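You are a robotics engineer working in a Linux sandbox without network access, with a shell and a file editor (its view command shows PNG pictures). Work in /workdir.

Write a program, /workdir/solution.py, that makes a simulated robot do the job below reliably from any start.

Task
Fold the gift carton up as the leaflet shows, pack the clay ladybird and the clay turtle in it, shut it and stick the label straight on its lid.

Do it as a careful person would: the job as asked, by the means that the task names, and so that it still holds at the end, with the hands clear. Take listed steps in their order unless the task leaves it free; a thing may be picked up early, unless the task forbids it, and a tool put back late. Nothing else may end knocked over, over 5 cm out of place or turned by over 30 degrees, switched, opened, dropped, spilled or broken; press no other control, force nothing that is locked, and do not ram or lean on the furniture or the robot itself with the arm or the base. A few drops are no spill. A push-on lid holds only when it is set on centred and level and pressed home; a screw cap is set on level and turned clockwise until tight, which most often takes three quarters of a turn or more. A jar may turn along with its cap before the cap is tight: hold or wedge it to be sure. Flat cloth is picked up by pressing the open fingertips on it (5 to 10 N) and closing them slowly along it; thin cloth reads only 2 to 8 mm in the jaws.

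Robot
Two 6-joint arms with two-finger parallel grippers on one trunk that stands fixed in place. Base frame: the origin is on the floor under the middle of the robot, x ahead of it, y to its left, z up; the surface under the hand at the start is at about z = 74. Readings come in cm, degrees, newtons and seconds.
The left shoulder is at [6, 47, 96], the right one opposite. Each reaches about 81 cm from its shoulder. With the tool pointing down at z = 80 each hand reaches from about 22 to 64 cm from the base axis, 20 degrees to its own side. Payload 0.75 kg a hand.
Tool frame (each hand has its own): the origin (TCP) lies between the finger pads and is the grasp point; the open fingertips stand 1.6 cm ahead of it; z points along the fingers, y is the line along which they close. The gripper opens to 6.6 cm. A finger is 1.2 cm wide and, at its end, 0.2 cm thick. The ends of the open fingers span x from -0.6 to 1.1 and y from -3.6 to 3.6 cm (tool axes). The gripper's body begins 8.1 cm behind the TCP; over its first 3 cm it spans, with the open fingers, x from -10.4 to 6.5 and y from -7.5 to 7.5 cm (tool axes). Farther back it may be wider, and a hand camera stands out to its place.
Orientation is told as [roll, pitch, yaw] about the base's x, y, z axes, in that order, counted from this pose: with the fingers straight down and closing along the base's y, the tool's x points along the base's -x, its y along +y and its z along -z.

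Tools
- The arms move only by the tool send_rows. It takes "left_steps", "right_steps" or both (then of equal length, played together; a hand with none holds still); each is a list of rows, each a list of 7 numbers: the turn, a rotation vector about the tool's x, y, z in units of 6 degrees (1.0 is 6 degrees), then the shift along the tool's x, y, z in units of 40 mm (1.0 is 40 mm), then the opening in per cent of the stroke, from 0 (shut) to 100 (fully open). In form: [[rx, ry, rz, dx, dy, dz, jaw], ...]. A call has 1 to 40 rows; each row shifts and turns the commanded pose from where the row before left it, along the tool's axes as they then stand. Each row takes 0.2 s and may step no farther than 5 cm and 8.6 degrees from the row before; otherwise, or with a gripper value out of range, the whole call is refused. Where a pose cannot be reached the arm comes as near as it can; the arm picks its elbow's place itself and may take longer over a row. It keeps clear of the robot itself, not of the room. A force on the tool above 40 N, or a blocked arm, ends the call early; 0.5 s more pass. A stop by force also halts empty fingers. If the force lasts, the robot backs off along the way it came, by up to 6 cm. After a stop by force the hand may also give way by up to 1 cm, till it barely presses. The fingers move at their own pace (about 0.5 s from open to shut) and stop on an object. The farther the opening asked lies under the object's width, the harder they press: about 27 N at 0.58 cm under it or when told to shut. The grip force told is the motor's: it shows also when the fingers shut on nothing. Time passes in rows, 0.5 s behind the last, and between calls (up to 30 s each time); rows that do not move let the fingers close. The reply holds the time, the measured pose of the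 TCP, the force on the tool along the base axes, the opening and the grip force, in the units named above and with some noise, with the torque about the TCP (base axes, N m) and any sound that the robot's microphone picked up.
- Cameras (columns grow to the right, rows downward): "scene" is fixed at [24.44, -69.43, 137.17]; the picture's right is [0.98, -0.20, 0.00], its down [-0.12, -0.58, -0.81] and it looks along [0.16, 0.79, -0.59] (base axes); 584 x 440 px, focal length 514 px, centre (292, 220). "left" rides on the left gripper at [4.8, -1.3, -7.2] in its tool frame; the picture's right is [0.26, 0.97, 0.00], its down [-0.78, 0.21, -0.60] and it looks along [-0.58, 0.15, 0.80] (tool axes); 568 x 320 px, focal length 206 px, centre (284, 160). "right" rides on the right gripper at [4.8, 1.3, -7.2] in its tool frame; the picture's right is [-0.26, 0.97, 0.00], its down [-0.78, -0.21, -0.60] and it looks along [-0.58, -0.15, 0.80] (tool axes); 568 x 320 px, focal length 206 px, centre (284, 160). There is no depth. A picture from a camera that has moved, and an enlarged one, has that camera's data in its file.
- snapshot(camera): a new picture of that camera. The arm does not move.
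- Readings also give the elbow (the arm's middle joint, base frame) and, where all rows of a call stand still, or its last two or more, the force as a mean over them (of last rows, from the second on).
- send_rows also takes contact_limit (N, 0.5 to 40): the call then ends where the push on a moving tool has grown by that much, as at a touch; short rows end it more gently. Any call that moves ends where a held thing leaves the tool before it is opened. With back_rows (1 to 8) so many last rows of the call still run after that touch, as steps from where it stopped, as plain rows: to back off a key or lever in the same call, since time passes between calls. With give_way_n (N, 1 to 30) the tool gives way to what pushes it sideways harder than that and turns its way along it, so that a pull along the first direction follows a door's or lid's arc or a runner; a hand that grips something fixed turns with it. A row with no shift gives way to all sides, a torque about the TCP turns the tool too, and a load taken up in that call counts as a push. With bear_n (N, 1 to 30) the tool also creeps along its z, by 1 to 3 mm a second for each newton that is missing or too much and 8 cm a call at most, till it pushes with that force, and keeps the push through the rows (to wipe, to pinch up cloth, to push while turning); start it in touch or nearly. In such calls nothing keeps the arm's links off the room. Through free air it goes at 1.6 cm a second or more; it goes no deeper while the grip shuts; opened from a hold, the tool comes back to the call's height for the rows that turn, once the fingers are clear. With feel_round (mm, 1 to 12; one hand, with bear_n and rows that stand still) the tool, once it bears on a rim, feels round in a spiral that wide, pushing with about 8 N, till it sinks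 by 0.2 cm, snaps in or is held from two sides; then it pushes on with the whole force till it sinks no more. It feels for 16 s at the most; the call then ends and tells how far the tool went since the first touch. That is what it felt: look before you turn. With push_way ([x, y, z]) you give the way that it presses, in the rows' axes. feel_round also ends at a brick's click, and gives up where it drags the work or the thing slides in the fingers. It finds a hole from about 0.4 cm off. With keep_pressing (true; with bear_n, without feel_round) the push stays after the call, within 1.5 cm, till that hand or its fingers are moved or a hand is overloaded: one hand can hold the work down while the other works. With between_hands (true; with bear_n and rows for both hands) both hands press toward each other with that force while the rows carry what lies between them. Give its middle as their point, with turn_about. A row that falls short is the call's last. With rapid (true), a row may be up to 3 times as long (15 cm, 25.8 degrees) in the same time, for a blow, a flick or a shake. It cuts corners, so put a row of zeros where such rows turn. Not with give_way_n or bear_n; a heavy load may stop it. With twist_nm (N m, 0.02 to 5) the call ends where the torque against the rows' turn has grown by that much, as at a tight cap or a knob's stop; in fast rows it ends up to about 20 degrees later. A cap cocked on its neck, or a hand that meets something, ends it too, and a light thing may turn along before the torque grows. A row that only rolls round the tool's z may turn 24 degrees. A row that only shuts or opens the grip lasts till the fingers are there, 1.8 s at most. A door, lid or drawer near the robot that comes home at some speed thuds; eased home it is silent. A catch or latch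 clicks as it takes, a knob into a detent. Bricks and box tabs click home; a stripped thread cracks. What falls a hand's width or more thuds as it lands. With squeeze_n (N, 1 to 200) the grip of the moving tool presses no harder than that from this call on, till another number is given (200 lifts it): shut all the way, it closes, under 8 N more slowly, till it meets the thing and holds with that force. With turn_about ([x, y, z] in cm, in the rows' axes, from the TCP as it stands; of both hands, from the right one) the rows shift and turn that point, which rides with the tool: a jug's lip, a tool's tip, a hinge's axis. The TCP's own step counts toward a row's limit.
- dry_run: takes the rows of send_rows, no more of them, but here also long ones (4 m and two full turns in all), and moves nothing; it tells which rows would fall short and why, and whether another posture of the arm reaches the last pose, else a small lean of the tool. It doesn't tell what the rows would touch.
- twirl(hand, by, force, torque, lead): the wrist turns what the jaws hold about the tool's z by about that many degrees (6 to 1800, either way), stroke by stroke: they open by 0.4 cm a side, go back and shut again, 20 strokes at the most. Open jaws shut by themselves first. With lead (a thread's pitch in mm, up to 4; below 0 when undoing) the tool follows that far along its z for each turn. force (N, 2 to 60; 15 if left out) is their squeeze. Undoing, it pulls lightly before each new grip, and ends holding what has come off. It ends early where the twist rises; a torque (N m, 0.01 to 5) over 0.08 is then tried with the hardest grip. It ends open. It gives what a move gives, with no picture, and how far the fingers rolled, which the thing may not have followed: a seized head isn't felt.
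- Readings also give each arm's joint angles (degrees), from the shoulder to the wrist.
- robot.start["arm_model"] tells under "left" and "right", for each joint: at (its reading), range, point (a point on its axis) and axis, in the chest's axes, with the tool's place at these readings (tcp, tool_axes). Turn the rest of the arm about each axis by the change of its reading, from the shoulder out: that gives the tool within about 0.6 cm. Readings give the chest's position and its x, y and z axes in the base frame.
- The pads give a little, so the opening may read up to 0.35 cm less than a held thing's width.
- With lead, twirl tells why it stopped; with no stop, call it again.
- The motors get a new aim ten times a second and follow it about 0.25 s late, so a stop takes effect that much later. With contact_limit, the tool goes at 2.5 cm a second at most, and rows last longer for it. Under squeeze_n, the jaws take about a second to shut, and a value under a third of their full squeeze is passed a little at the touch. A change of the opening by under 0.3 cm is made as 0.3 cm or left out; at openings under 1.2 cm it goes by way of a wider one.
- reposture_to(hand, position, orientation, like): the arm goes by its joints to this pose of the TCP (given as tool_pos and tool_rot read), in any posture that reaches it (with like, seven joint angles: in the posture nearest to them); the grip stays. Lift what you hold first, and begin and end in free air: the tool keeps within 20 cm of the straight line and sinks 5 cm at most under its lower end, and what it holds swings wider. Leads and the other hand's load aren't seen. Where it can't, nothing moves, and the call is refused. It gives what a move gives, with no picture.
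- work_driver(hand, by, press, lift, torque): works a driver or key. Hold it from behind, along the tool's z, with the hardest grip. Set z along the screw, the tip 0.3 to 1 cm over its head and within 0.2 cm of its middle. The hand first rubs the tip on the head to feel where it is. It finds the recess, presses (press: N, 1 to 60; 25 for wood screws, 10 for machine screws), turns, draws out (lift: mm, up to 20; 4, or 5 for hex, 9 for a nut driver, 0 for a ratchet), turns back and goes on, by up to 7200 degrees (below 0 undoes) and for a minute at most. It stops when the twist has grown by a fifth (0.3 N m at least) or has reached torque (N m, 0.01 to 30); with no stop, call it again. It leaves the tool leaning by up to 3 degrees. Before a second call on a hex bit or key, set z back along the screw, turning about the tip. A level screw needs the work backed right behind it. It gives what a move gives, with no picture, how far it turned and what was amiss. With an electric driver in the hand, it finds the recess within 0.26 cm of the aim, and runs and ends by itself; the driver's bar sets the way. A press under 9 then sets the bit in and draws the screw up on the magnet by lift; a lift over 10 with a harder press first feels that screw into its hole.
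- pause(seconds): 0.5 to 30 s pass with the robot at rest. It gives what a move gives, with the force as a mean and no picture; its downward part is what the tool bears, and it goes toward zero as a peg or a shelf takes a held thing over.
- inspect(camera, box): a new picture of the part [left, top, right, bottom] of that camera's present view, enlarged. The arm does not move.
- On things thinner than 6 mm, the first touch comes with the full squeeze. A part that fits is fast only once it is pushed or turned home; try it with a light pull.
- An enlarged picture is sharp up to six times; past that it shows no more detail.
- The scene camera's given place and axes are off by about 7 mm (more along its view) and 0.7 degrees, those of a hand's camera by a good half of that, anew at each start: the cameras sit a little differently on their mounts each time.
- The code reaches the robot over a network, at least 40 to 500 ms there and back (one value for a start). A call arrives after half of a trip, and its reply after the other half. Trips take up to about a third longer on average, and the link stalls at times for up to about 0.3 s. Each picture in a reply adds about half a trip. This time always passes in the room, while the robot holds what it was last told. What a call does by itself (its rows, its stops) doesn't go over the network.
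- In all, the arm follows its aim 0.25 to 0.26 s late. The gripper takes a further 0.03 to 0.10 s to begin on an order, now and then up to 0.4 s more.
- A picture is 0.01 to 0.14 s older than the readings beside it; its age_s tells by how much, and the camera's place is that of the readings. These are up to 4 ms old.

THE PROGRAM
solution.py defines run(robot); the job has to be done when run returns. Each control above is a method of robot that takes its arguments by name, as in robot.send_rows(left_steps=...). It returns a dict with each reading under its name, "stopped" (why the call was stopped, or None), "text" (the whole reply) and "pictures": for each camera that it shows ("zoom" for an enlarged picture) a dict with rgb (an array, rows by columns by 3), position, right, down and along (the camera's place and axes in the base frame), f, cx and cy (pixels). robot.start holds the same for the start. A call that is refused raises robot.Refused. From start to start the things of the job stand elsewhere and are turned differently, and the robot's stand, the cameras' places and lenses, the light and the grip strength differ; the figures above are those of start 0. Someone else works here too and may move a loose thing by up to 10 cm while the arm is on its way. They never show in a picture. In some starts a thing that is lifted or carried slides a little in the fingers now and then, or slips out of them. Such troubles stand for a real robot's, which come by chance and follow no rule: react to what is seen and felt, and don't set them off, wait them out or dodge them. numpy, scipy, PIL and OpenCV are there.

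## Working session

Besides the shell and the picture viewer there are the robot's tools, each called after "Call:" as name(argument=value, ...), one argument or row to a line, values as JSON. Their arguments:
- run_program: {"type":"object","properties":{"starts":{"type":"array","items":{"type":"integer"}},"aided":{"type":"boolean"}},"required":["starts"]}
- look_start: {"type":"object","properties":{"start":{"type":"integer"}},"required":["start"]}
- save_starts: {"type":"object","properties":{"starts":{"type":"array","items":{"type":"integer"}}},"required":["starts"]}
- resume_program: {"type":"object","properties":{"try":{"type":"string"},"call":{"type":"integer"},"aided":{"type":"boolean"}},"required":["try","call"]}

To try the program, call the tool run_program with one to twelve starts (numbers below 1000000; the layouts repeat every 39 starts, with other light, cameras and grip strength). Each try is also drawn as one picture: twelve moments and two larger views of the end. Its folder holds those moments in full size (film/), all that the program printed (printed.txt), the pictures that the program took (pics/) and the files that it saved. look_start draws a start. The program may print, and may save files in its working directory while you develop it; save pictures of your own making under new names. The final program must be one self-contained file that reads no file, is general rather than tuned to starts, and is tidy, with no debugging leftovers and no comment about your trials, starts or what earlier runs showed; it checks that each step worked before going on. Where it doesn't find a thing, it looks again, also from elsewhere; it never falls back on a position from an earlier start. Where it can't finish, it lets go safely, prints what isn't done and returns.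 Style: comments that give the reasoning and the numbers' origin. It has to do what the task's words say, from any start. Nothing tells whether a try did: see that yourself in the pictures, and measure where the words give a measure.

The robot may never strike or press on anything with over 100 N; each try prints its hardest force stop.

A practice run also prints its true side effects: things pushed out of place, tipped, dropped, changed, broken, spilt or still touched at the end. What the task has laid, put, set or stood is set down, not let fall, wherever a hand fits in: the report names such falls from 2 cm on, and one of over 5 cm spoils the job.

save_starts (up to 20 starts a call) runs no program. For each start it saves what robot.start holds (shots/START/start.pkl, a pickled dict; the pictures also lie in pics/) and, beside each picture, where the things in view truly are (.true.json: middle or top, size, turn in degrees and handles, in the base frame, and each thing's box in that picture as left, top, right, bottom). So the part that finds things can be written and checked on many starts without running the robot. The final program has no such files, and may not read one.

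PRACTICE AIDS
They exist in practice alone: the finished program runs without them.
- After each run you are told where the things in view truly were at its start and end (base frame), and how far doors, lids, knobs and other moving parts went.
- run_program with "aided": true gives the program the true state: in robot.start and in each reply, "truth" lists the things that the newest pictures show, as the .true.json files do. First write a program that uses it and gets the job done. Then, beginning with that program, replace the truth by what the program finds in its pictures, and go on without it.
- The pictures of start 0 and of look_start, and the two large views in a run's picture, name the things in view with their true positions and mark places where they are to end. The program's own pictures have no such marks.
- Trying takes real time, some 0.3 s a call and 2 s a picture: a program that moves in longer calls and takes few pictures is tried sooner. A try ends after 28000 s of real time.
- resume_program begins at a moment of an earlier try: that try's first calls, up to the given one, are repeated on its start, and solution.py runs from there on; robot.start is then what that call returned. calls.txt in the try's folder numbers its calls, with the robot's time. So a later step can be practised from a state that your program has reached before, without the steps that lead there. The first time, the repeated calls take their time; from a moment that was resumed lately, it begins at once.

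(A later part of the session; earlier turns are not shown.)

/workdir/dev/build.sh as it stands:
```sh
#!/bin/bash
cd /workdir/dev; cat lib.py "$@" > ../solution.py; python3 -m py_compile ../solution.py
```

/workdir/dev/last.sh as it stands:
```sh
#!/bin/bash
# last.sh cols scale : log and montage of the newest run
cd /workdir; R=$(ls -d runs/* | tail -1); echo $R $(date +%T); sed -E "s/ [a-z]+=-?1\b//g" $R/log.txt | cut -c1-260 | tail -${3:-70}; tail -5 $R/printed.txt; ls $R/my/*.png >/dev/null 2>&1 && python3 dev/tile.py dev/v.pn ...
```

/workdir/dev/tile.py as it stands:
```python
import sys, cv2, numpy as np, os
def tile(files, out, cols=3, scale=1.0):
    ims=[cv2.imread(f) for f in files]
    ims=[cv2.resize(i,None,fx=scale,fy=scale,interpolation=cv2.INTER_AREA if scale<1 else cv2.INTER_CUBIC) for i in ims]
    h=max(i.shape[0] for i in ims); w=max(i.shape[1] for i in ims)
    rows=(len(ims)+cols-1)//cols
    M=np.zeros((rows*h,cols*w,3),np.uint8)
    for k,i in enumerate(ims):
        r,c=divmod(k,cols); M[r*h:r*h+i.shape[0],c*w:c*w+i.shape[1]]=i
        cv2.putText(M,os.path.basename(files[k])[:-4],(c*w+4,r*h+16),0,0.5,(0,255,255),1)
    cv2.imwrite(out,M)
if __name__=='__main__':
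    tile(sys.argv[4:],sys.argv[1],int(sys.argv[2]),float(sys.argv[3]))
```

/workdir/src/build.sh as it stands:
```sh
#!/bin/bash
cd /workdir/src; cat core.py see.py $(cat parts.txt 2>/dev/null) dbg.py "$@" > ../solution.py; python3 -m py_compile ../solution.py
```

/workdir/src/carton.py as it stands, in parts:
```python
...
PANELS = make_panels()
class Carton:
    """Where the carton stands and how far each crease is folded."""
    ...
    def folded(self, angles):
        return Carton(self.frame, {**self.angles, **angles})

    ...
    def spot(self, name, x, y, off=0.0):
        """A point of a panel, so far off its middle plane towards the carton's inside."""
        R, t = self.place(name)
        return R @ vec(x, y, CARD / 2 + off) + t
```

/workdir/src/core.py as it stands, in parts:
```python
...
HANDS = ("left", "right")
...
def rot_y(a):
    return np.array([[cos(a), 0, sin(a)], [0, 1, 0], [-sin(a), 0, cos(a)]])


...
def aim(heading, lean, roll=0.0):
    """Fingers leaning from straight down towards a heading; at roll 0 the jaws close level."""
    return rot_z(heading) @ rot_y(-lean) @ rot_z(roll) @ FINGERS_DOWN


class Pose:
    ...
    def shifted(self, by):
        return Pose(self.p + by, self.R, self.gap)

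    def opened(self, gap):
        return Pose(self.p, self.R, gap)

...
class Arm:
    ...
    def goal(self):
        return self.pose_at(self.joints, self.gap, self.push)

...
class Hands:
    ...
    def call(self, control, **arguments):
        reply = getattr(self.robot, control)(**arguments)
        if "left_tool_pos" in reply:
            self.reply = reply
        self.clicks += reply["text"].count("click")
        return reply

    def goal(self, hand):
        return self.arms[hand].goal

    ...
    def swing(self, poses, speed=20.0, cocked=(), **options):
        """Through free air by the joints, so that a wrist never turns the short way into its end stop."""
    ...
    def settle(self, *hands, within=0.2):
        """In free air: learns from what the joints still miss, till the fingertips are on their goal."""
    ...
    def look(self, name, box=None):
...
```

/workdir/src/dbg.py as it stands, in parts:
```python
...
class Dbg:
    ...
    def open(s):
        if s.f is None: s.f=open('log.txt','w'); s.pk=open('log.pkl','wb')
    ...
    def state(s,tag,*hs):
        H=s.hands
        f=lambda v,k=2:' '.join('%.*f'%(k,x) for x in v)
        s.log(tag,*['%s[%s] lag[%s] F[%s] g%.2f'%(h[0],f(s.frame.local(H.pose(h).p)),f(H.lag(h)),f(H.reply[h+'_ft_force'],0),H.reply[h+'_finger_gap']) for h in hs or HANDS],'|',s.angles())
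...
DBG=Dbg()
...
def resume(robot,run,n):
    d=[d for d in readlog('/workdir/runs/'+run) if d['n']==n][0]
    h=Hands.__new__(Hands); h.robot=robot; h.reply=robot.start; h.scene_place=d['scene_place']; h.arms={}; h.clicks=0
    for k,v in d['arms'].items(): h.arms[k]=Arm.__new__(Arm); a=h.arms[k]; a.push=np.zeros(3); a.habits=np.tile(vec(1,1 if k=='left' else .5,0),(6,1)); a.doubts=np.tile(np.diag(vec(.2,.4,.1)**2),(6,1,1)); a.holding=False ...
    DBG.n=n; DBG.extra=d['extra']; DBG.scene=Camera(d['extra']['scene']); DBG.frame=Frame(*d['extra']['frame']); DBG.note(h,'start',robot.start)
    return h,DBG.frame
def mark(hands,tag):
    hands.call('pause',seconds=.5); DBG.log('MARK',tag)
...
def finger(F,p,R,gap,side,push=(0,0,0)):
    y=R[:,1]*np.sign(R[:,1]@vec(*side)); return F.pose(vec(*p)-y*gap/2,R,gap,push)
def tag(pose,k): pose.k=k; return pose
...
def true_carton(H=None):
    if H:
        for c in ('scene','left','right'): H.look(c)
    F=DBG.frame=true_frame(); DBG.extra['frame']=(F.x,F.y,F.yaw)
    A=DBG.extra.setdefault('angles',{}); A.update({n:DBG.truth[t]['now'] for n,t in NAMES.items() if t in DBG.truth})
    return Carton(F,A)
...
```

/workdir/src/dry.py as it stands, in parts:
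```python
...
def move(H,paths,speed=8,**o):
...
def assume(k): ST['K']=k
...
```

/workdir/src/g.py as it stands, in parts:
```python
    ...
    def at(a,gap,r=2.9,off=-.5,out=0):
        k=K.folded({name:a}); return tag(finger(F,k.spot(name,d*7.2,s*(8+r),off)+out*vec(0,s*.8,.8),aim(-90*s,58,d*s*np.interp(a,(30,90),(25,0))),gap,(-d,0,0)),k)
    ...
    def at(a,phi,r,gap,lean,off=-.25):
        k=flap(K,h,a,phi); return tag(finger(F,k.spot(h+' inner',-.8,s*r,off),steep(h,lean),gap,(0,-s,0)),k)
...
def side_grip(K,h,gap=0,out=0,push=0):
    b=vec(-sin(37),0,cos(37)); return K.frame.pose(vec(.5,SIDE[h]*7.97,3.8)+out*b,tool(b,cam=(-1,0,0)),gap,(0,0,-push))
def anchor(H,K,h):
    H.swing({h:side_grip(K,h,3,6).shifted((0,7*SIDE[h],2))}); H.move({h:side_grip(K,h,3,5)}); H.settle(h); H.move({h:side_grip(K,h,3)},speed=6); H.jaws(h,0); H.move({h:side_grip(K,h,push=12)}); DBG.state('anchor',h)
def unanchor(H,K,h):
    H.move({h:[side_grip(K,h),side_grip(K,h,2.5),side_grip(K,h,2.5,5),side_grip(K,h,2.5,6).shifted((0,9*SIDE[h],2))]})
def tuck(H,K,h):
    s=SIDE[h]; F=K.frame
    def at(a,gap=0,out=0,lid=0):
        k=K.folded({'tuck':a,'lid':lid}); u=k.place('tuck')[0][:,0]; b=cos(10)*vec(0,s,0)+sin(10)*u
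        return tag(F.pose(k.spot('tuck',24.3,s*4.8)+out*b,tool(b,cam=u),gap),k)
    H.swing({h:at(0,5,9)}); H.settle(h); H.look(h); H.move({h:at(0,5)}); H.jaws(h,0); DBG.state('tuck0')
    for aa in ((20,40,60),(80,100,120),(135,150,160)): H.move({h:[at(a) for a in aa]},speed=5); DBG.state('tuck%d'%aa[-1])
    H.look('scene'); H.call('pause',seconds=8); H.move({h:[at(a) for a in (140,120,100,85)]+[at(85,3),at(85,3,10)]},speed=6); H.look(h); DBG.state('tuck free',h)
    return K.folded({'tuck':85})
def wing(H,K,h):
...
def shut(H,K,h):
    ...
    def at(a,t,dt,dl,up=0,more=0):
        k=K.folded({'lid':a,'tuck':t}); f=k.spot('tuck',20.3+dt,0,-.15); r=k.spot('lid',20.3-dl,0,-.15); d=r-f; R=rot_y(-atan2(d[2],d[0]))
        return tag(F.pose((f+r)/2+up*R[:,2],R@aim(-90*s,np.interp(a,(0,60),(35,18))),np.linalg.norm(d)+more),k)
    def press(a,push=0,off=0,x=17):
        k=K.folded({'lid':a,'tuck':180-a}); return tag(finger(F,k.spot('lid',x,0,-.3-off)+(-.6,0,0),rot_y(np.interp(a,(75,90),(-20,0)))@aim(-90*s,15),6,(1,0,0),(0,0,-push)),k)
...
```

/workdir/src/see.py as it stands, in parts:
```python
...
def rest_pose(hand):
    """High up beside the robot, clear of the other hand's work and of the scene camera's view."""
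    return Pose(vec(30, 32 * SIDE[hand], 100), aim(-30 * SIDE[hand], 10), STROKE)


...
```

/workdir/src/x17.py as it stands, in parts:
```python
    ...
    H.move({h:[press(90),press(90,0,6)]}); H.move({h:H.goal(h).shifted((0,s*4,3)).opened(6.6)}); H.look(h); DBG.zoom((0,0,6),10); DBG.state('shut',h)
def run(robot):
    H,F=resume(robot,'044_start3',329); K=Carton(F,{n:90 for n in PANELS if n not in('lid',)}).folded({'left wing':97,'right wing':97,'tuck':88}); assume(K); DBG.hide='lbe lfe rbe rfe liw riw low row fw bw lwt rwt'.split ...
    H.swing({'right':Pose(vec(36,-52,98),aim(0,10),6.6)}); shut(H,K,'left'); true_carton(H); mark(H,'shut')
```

View /workdir/dev/v.png

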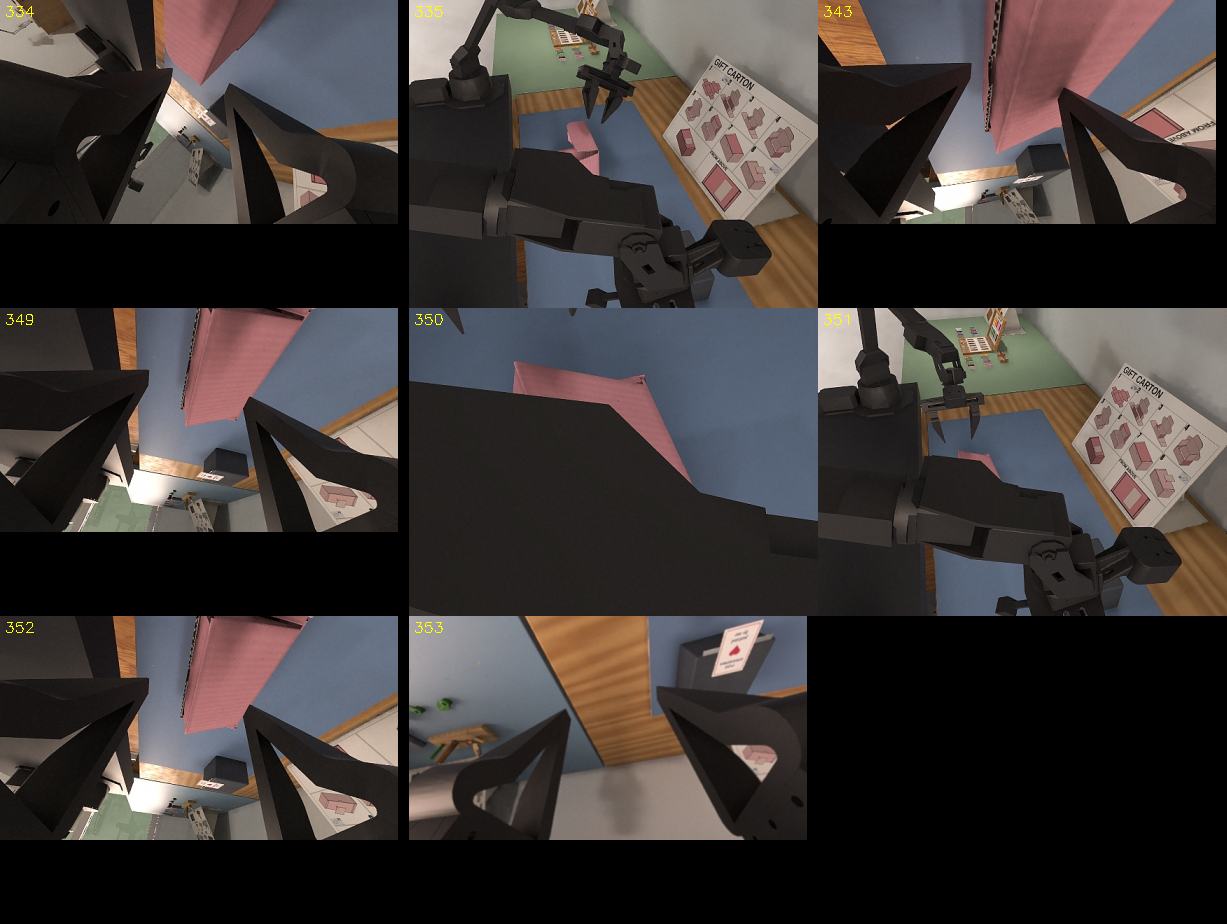

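```bash
cd /workdir/src
python3 - <<'E'
s=open('g.py').read()
s=s.replace("((20,40,60),(80,100,120),(135,150,160))","((20,40,60,80,95,106),)").replace("H.look('scene'); H.call('pause',seconds=8); H.move({h:[at(a) for a in (140,120,100,85)]+[at(85,3),at(85,3,10)]}","H.move({h:[at(a) for a in (90,70,52)]+[at(52,3),at(52,3,10)]}").replace("K.folded({'tuck':85})","K.folded({'tuck':52})")
a=s.index('    def press(a,push')
s=s[:a]+'''    def first(a,t,off=0,gap=4):
        k=K.folded({'lid':a,'tuck':t}); return tag(finger(F,k.spot('tuck',23.5,0,-.15-off),rot_y(25)@aim(-90*s,35),gap,(-1,0,0)),k)
    def press(a,push=0,off=0,x=15.5):
        k=K.folded({'lid':a,'tuck':180-a}); return tag(finger(F,k.spot('lid',x,0,-.2-off),rot_y(np.interp(a,(72,90),(-12,0)))@aim(-90*s,15),6.6,(1,0,0),(0,0,-push)),k)
    H.swing({h:first(0,52,4)}); H.settle(h); H.look(h); mark(H,'above')
    H.move({h:[first(0,52),first(5,70),first(15,82,gap=5.2)]},speed=3); DBG.state('on',h)
    for q in ([(25,92,3.2,4.6)],[(33,98,3.2,5),(42,104,3.2,5.3)],[(52,112,3.1,5.5)],[(62,112,3,5.5)],[(72,106,2.8,5.3)]):
        H.move({h:[at(*a) for a in q]},speed=3); DBG.state('lid%d'%q[-1][0],h)
    H.move({h:press(74)},speed=4); DBG.state('74',h); H.look(h)
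    for p in (0,10,22): H.move({h:press(90,p)},speed=3); DBG.state('p%d'%p,h)
    H.move({h:[press(90),press(90,0,3)]},speed=3); DBG.state('off',h)
    H.move({h:[press(90),press(90,22)]},speed=3); H.call('pause',seconds=30); H.move({h:[press(90),press(90,0,3)]},speed=3); DBG.state('off',h)
    H.move({h:H.goal(h).shifted((0,s*8,6)).opened(6.6)}); H.look(h); H.call('pause',seconds=30); DBG.state('shut',h)
'''
open('g.py','w').write(s)
open('x17.py','w').write(s+'''def run(robot):
    H,F=resume(robot,'043_start3',254); K=Carton(F,{n:90 for n in PANELS if n not in('lid','tuck','left wing','right wing')}); assume(K); DBG.hide='lbe lfe rbe rfe liw riw low row fw bw lwt rwt'.split()
    anchor(H,K,'right'); K=tuck(H,K,'left'); K=wing(H,K,'left'); H.move({'left':H.goal('left').shifted((-2,6,4))}); unanchor(H,K,'right'); h='right'
    anchor(H,K,'left'); K=wing(H,K,'right'); unanchor(H,K,'left'); H.move({h:H.goal(h).shifted((-2,-6,4))}); H.swing({h:rest_pose(h) for h in HANDS}); K=true_carton(H) if robot else K; mark(H,'wings')
    shut(H,K,'left'); true_carton(H); mark(H,'shut')
''')
E
python3 dry.py x17.py 0,0 2>&1 | sed -E 's/,? ?[lr]\.f[+-]\/(left|right) (rim|inner|outer|front ear|back ear) -0\.[0-7]//g' | grep -E '/|UNR|JUMP|rror'; ./build.sh x17.py
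```

```text
7 L73<111, r.d405/tuck -0.3
8 L74<111, r.d405/tuck -0.2
9 L80<111, r.d405/tuck -0.2
10 L80<111, r.d405/tuck -0.2
11 L80<111, r.d405/tuck -0.2
12 L81<111, r.d405/tuck -0.2
13 L81<111, r.d405/tuck -0.2
14 L82<111, r.d405/tuck -0.2
15 L87<111, r.d405/tuck -0.2
16 L88<111, r.d405/tuck -0.2, l.f-/left wing -0.3
17 L89<111, r.d405/tuck -0.2
18 L111, r.d405/tuck -0.2
19 L66<111, r.d405/tuck -0.2
23 L64<112 l.d405/tuck -0.2
24 L64<112, l.d405/tuck -0.2
25 L80<112, l.d405/tuck -0.2
26 L80<112, l.d405/tuck -0.2
27 L80<112, l.d405/tuck -0.2
28 L81<112, l.d405/tuck -0.2
29 L81<112, l.d405/tuck -0.2
30 L82<112, l.d405/tuck -0.2
31 L87<112, l.d405/tuck -0.2
32 L88<112, l.d405/tuck -0.2, r.f+/right wing -0.3
33 L89<112, l.d405/tuck -0.2
34 L66<112, l.d405/tuck -0.2
```

```bash
cd /workdir/src; sed -i "s/b=vec(-sin(37),0,cos(37)); return K.frame.pose(vec(.5,SIDE\[h\]\*7.97,3.8)+out\*b,tool(b,cam=(-1,0,0))/b=vec(-sin(44),0,cos(44)); return K.frame.pose(vec(.6,SIDE[h]*7.97,4.1)+out*b,rot_x(-2*SIDE[h])@tool(b,cam=(-1,0,0))/" g.py x17.py; python3 dry.py x17.py 0,0 2>&1 | sed -E 's/,? ?[lr]\.f[+-]\/(left|right) (rim|inner|outer|front ear|back ear) -0\.[0-7]//g' | grep -E '/|UNR|JUMP|rror' | head -5; ./build.sh x17.py
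```

```text
7 L73<111, r.d405/tuck 0.7
16 L88<111, l.f-/left wing -0.3
32 L88<112, r.f+/right wing -0.3
```

Call:
resume_program(
  try="043_start3",
  call=254,
  aided=true,
)

```text
start 3: the program ran to its end; ended at 809 s after 93 calls; force stops 0; side effects: none; picture: runs/046_start3/film.png
truly, at the start (base frame, cm): gift carton middle [33.5, 0.1, 74.7], turned -90.0 degrees; clay ladybird middle [50.1, 21.9, 75.5], turned -81.0 degrees; gift carton inside top [33.9, 0.1, 74.9], turned -90.0 degrees; clay turtle middle [49.0, 34.8, 75.5], turned -90.0 degrees; label middle [43.9, -32.0, 82.1], turned -90.0 degrees; gift carton right outer wall middle [33.4, -11.2, 74.7], turned to 0.0 degrees (shut 90.0, open 0.0); gift carton right wall top middle [33.4, -14.5, 74.7], turned to -0.0 degrees (shut 90.0, open 0.0); gift carton right inner wall middle [33.4, -17.7, 74.7], turned to -0.0 degrees (shut 90.0, open 0.0); gift carton right front ear middle [25.7, -10.0, 74.7], turned to -0.0 degrees (shut 90.0, open 0.0); gift carton right back ear middle [41.1, -10.1, 74.7], turned to 0.0 degrees (shut 90.0, open 0.0); gift carton front wall middle [25.7, 0.1, 74.7], turned to 0.0 degrees (shut 90.0, open 0.0); gift carton back wall middle [41.4, 0.0, 74.7], turned to -0.0 degrees (shut 90.0, open 0.0); blue craft board middle [41.0, 0.0, 74.3], turned -90.0 degrees; gift carton left inner wall middle [33.6, 17.8, 74.7], turned to -0.0 degrees (shut 90.0, open 0.0); gift carton right lid wing middle [49.0, -9.3, 74.7], turned to 0.0 degrees (shut 90.0, open 0.0); gift carton left wall top middle [33.5, 14.6, 74.7], turned to -0.0 degrees (shut 90.0, open 0.0)
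truly, at the end (base frame, cm): gift carton middle [34.2, 2.1, 74.7], turned -87.0 degrees; clay ladybird middle [34.7, -0.2, 75.8], turned 3.0 degrees; clay turtle middle [34.3, 4.8, 75.8], turned 3.0 degrees; label middle [43.9, -31.9, 82.1], turned -90.0 degrees; gift carton tuck flap middle [28.7, 1.8, 85.6], turned to 46.6 degrees (shut 90.0, open 0.0); gift carton left lid wing middle [33.6, 9.0, 81.7], turned to 95.8 degrees (shut 90.0, open 0.0); gift carton left wall top middle [33.8, 10.1, 80.7], turned to 86.1 degrees (shut 90.0, open 0.0); gift carton lid middle [35.1, 2.1, 83.4], turned to 53.5 degrees (shut 90.0, open 0.0); gift carton left inner wall middle [33.8, 9.7, 77.8], turned to 93.2 degrees (shut 90.0, open 0.0); gift carton left outer wall middle [33.8, 10.4, 77.7], turned to 89.5 degrees (shut 90.0, open 0.0); gift carton front wall middle [29.4, 1.8, 77.7], turned to 90.7 degrees (shut 90.0, open 0.0); gift carton back wall middle [39.0, 2.3, 77.7], turned to 91.1 degrees (shut 90.0, open 0.0); gift carton right lid wing middle [34.2, -4.7, 81.7], turned to 102.2 degrees (shut 90.0, open 0.0); gift carton right wall top middle [34.6, -5.9, 80.6], turned to 93.8 degrees (shut 90.0, open 0.0); gift carton right outer wall middle [34.6, -6.3, 77.7], turned to 89.6 degrees (shut 90.0, open 0.0); blue craft board middle [40.9, 0.1, 74.3], turned -90.0 degrees
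truly, parts that move: gift carton right outer wall turns from 90 (shut) to 0 (open) degrees: 0 at the start, 0 to 89.6 on the way, 89.6 at the end; gift carton right wall top turns from 90 (shut) to 0 (open) degrees: -0 at the start, -0 to 95.7 on the way, 93.8 at the end; gift carton right inner wall turns from 90 (shut) to 0 (open) degrees: -0 at the start, -0 to 86.5 on the way, 85.4 at the end; gift carton right front ear turns from 90 (shut) to 0 (open) degrees: -0 at the start, -0 to 89.4 on the way, 89.4 at the end; gift carton right back ear turns from 90 (shut) to 0 (open) degrees: 0 at the start, 0 to 89.4 on the way, 89.4 at the end; gift carton front wall turns from 90 (shut) to 0 (open) degrees: 0 at the start, 0 to 91.3 on the way, 90.7 at the end; gift carton back wall turns from 90 (shut) to 0 (open) degrees: -0 at the start, -0 to 91.3 on the way, 91.1 at the end; gift carton left inner wall turns from 90 (shut) to 0 (open) degrees: -0 at the start, -0 to 98.6 on the way, 93.2 at the end
```

```bash
cd /workdir; dev/last.sh 3 0.7 | grep -E 'anchor|free|wout|!!|MARK| on | lid[0-9]| p[0-9]|off|shut| 74' | cut -c1-170
```

```text
259 anchor r[0.60 -8.24 4.01] lag[0.00 -0.27 -0.09] F[2 -2 20] g0.89 | C-0.1,0.1,0.6 y-1 t3
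268 tuck free l[0.27 14.65 19.00] lag[-0.11 0.00 -0.08] F[7 -3 -7] g3.03 | tf=53 C0.0,0.1,0.4 y-2 t2
277 wing free l[-0.06 11.70 14.04] lag[0.05 -0.01 -0.18] F[5 -6 -5] g2.52 | llw=45 C0.0,0.1,0.4 y-2 t2
279 !! ['stopped in row 7 (left hand): the held thing left the tool; the commanded pose is now the measured one']
285 wout l[4.32 13.17 10.93] lag[-0.01 -0.14 -0.12] F[7 -4 -6] g5.55 | llw=96 C0.1,0.1,0.6 y-2 t3
294 anchor l[0.43 8.02 4.00] lag[-0.17 0.04 -0.10] F[2 3 21] g0.89 | llw=96 C-0.0,-0.1,0.4 y0 t2
305 wing free r[-0.15 -11.68 14.16] lag[-0.04 0.03 -0.06] F[4 7 -4] g2.52 | llw=96 rlw=45 C0.1,-0.1,0.4 y1 t2
307 !! ['stopped in row 7 (right hand): the held thing left the tool; the commanded pose is now the measured one']
313 wout r[4.43 -13.26 11.02] lag[0.10 0.05 -0.03] F[8 5 -6] g5.51 | llw=96 rlw=102 C0.2,-0.2,0.5 y2 t3
322 MARK wings
325 MARK above
326 on l[1.88 -0.06 14.20] lag[0.28 -0.05 0.31] F[11 -9 -0] g5.22 | lid=14 rlw=102 tf=80 C0.0,0.0,0.1 y-0 t0
327 lid25 l[0.51 -0.10 12.25] lag[0.05 -0.09 0.30] F[-9 8 4] g5.62 | lid=24 rlw=102 tf=89 C0.0,0.0,0.1 y-0 t0
328 lid42 l[-0.83 -0.29 10.32] lag[-0.23 -0.30 0.42] F[8 -8 1] g5.66 | lid=42 rlw=102 tf=96 C0.1,-0.1,0.1 y-0 t0
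329 lid52 l[-1.18 -0.41 9.36] lag[-0.29 -0.42 0.57] F[6 -9 1] g5.40 | lid=50 rlw=102 tf=100 C0.3,-0.1,0.1 y1 t0
330 lid62 l[-1.57 -0.44 8.27] lag[-0.30 -0.46 0.47] F[6 -9 2] g5.44 | lid=60 rlw=102 tf=98 C0.4,-0.1,0.1 y1 t0
331 lid72 l[-1.92 -0.42 7.32] lag[-0.18 -0.43 0.48] F[6 -8 1] g5.51 | lid=68 rlw=102 tf=93 C0.5,-0.1,0.1 y1 t0
332 74 l[-2.65 -0.16 7.34] lag[0.17 -0.15 0.41] F[-3 7 2] g6.59 | lid=69 rlw=102 tf=72 C0.5,-0.0,0.1 y1 t0
334 p0 l[-3.10 -0.19 6.60] lag[0.01 -0.19 0.35] F[-6 8 4] g6.59 | lid=84 rlw=102 tf=54 C0.5,-0.0,0.1 y1 t0
335 p10 l[-3.08 -0.14 6.42] lag[0.03 -0.13 0.17] F[-2 2 14] g6.59 | lid=86 rlw=102 tf=43 C0.5,-0.0,0.1 y1 t0
336 p22 l[-3.09 0.04 6.25] lag[0.01 0.04 0.00] F[-3 0 21] g6.59 | lid=86 rlw=102 tf=38 C0.5,-0.0,0.1 y1 t0
337 off l[-3.05 0.07 9.09] lag[0.04 0.07 -0.16] F[1 -1 -8] g6.59 | lid=64 rlw=102 tf=47 C0.4,0.1,0.1 y1 t0
340 off l[-2.99 0.08 9.13] lag[0.11 0.08 -0.12] F[-0 -2 -6] g6.59 | lid=64 rlw=102 tf=46 C0.4,0.2,0.1 y1 t0
343 shut l[-3.01 8.04 15.45] lag[-0.22 0.03 0.20] F[2 -3 -2] g6.59 | llw=96 lid=54 rlw=102 tf=47 C0.4,0.2,0.1 y1 t0
347 MARK shut
```

```bash
cd /workdir/src
python3 - <<'E'
s=open('g.py').read()
s=s.replace("np.linalg.norm(d)+more),k)","np.linalg.norm(d)+more,(0,0,-4)),k)")
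s=s.replace("([(25,92,3.2,4.6)],[(33,98,3.2,5),(42,104,3.2,5.3)],[(52,112,3.1,5.5)],[(62,112,3,5.5)],[(72,106,2.8,5.3)])","([(25,94,3.2,4.8)],[(33,102,3.2,5.3),(42,110,3.2,5.6)],[(50,119,3.2,5.8)],[(62,119,3.1,5.8)],[(71,112,2.9,5.5)])")
s=s.replace("    H.swing({h:first(0,52,4)}); H.settle(h)","    if DBG.n!=325: H.swing({h:first(0,52,4)}); H.settle(h)")
open('g.py','w').write(s)
open('x17.py','w').write(s+'''def run(robot):
    H,F=resume(robot,'046_start3',325); K=Carton(F,DBG.extra['angles']); assume(K); DBG.hide='lbe lfe rbe rfe liw riw low row fw bw lwt rwt'.split(); H.look('left')
    DBG.n=325; shut(H,K,'left'); true_carton(H); mark(H,'shut')
''')
E
./build.sh x17.py
```

```text
(no output)
```

Call:
resume_program(
  try="046_start3",
  call=325,
  aided=true,
)

```text
start 3: the program ran to its end; ended at 811 s after 23 calls; force stops 0; side effects: none; picture: runs/047_start3/film.png
truly, at the start (base frame, cm): gift carton middle [33.5, 0.1, 74.7], turned -90.0 degrees; clay ladybird middle [50.1, 21.9, 75.5], turned -81.0 degrees; gift carton inside top [33.9, 0.1, 74.9], turned -90.0 degrees; clay turtle middle [49.0, 34.8, 75.5], turned -90.0 degrees; label middle [43.9, -32.0, 82.1], turned -90.0 degrees; gift carton right outer wall middle [33.4, -11.2, 74.7], turned to 0.0 degrees (shut 90.0, open 0.0); gift carton right wall top middle [33.4, -14.5, 74.7], turned to -0.0 degrees (shut 90.0, open 0.0); gift carton right inner wall middle [33.4, -17.7, 74.7], turned to -0.0 degrees (shut 90.0, open 0.0); gift carton right front ear middle [25.7, -10.0, 74.7], turned to -0.0 degrees (shut 90.0, open 0.0); gift carton right back ear middle [41.1, -10.1, 74.7], turned to 0.0 degrees (shut 90.0, open 0.0); gift carton front wall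 middle [25.7, 0.1, 74.7], turned to 0.0 degrees (shut 90.0, open 0.0); gift carton back wall middle [41.4, 0.0, 74.7], turned to -0.0 degrees (shut 90.0, open 0.0); blue craft board middle [41.0, 0.0, 74.3], turned -90.0 degrees; gift carton left inner wall middle [33.6, 17.8, 74.7], turned to -0.0 degrees (shut 90.0, open 0.0); gift carton right lid wing middle [49.0, -9.3, 74.7], turned to 0.0 degrees (shut 90.0, open 0.0); gift carton left wall top middle [33.5, 14.6, 74.7], turned to -0.0 degrees (shut 90.0, open 0.0)
truly, at the end (base frame, cm): label middle [43.9, -31.9, 82.1], turned -90.0 degrees; gift carton left wall top middle [31.9, 9.8, 80.7], turned to 86.1 degrees (shut 90.0, open 0.0); gift carton left lid wing middle [32.1, 8.8, 78.3], turned to 95.8 degrees (shut 90.0, open 0.0); gift carton left inner wall middle [31.9, 9.4, 77.8], turned to 93.2 degrees (shut 90.0, open 0.0); gift carton left outer wall middle [31.8, 10.1, 77.7], turned to 89.5 degrees (shut 90.0, open 0.0); gift carton lid middle [32.7, 1.8, 80.4], turned to 91.5 degrees (shut 90.0, open 0.0); gift carton front wall middle [27.8, 1.3, 77.7], turned to 89.1 degrees (shut 90.0, open 0.0); gift carton tuck flap middle [28.1, 1.3, 77.6], turned to 88.1 degrees (shut 90.0, open 0.0); gift carton back wall middle [37.5, 2.3, 77.7], turned to 91.3 degrees (shut 90.0, open 0.0); gift carton right wall top middle [33.5, -6.2, 80.6], turned to 93.8 degrees (shut 90.0, open 0.0); gift carton right inner wall middle [33.5, -5.8, 77.7], turned to 85.5 degrees (shut 90.0, open 0.0); gift carton right outer wall middle [33.5, -6.5, 77.7], turned to 89.5 degrees (shut 90.0, open 0.0); blue craft board middle [40.9, 0.1, 74.3], turned -90.0 degrees; label feeder middle [48.4, -32.0, 78.3], turned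 -90.0 degrees
truly, parts that move: gift carton right outer wall turns from 90 (shut) to 0 (open) degrees: 0 at the start, 0 to 89.6 on the way, 89.5 at the end; gift carton right wall top turns from 90 (shut) to 0 (open) degrees: -0 at the start, -0 to 95.7 on the way, 93.8 at the end; gift carton right inner wall turns from 90 (shut) to 0 (open) degrees: -0 at the start, -0 to 86.5 on the way, 85.5 at the end; gift carton right front ear turns from 90 (shut) to 0 (open) degrees: -0 at the start, -0 to 89.4 on the way, 89.4 at the end; gift carton right back ear turns from 90 (shut) to 0 (open) degrees: 0 at the start, 0 to 89.4 on the way, 89.4 at the end; gift carton front wall turns from 90 (shut) to 0 (open) degrees: 0 at the start, 0 to 89.5 on the way, 89.1 at the end; gift carton back wall turns from 90 (shut) to 0 (open) degrees: -0 at the start, -0 to 91.3 on the way, 91.3 at the end; gift carton left inner wall turns from 90 (shut) to 0 (open) degrees: -0 at the start, -0 to 98.6 on the way, 93.2 at the end
```

```bash
cd /workdir; dev/last.sh 3 0.7 | cut -c1-170
```

```text
runs/047_start3 14:20:52
326 on l[1.93 -0.05 14.21] lag[0.33 -0.04 0.32] F[10 -8 -0] g5.22 | lid=14 rlw=102 tf=80 C0.0,0.0,0.1 y-0 t0
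327 lid25 l[0.78 0.42 11.19] lag[0.23 0.43 -0.62] F[-7 6 5] g5.66 | lid=22 rlw=102 tf=109 C-0.2,0.2,0.1 y-1 t0
328 lid42 l[-0.22 0.32 9.54] lag[0.11 0.33 -0.16] F[7 -6 4] g5.66 | lid=39 rlw=102 tf=116 C-0.1,0.2,0.1 y-1 t0
329 lid50 l[-0.51 0.14 9.04] lag[-0.02 0.14 0.25] F[4 -5 6] g5.40 | lid=45 rlw=102 tf=116 C0.1,-0.0,0.1 y-0 t0
330 lid62 l[-0.91 0.05 8.01] lag[0.03 0.05 0.35] F[5 -6 6] g5.33 | lid=56 rlw=102 tf=116 C0.1,-0.1,0.1 y-0 t0
331 lid71 l[-1.21 0.04 7.18] lag[0.25 0.05 0.31] F[7 -8 3] g5.51 | lid=63 rlw=102 tf=116 C0.0,0.0,0.1 y-0 t0
332 74 l[-2.57 -0.13 7.23] lag[0.24 -0.12 0.31] F[-1 4 2] g6.59 | lid=61 rlw=102 tf=106 C-1.0,-0.3,0.1 y4 t0
334 p0 l[-2.94 -0.24 6.77] lag[0.17 -0.23 0.52] F[-6 8 5] g6.59 | lid=79 rlw=102 tf=99 C-1.1,-0.3,0.1 y4 t0
335 p10 l[-3.09 -0.02 6.04] lag[0.01 -0.02 -0.21] F[2 -4 12] g6.59 | lid=92 rlw=102 tf=88 C-1.1,-0.1,0.1 y4 t0
336 p22 l[-3.11 0.18 5.91] lag[-0.02 0.18 -0.34] F[-1 -4 17] g6.59 | lid=92 rlw=102 tf=88 C-1.1,-0.1,0.1 y4 t0
337 off l[-3.16 0.09 8.98] lag[-0.06 0.09 -0.27] F[-0 -1 -7] g6.59 | lid=92 rlw=102 tf=88 C-1.1,-0.1,0.1 y4 t0
340 off l[-3.04 0.10 9.09] lag[0.06 0.10 -0.16] F[-1 -0 -6] g6.59 | lid=92 rlw=102 tf=88 C-1.1,-0.1,0.1 y4 t0
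343 shut l[-2.99 8.07 15.50] lag[-0.20 0.07 0.25] F[2 -3 -2] g6.59 | llw=96 lid=92 rlw=102 tf=88 C-1.1,-0.1,0.1 y4 t0
347 MARK shut
```

```bash
cd /workdir && ls src dev && wc -l src/*.py
```

```text
dev:
a1.py
a2.py
a3.py
a4.py
a5.py
build.sh
e1.py
e2.py
e3.py
env.py
fit1.pkl
kin.py
last.sh
lay.pkl
lib.py
m0.png
m1.png
m2.png
m3.png
mont.py
rect.py
tile.py
trk.py
trk2.py
v.png
vis.py

src:
build.sh
carton.py
core.py
dbg.py
dry.py
env.py
g.py
geo.py
parts.txt
see.py
x1.py
x10.py
x11.py
x12.py
x13.py
x14.py
x15.py
x16.py
x17.py
x2.py
x3.py
x4.py
x5.py
x5_wedge.py
x6.py
x7.py
x8.py
x9.py
    75 src/carton.py
   404 src/core.py
    77 src/dbg.py
    57 src/dry.py
     3 src/env.py
   108 src/g.py
    74 src/geo.py
   263 src/see.py
     6 src/x1.py
    40 src/x10.py
    45 src/x11.py
    61 src/x12.py
    57 src/x13.py
    61 src/x14.py
    66 src/x15.py
    92 src/x16.py
   111 src/x17.py
    29 src/x2.py
    15 src/x3.py
    20 src/x4.py
    16 src/x5.py
    16 src/x5_wedge.py
    17 src/x6.py
    33 src/x7.py
    46 src/x8.py
    28 src/x9.py
  1820 total
```

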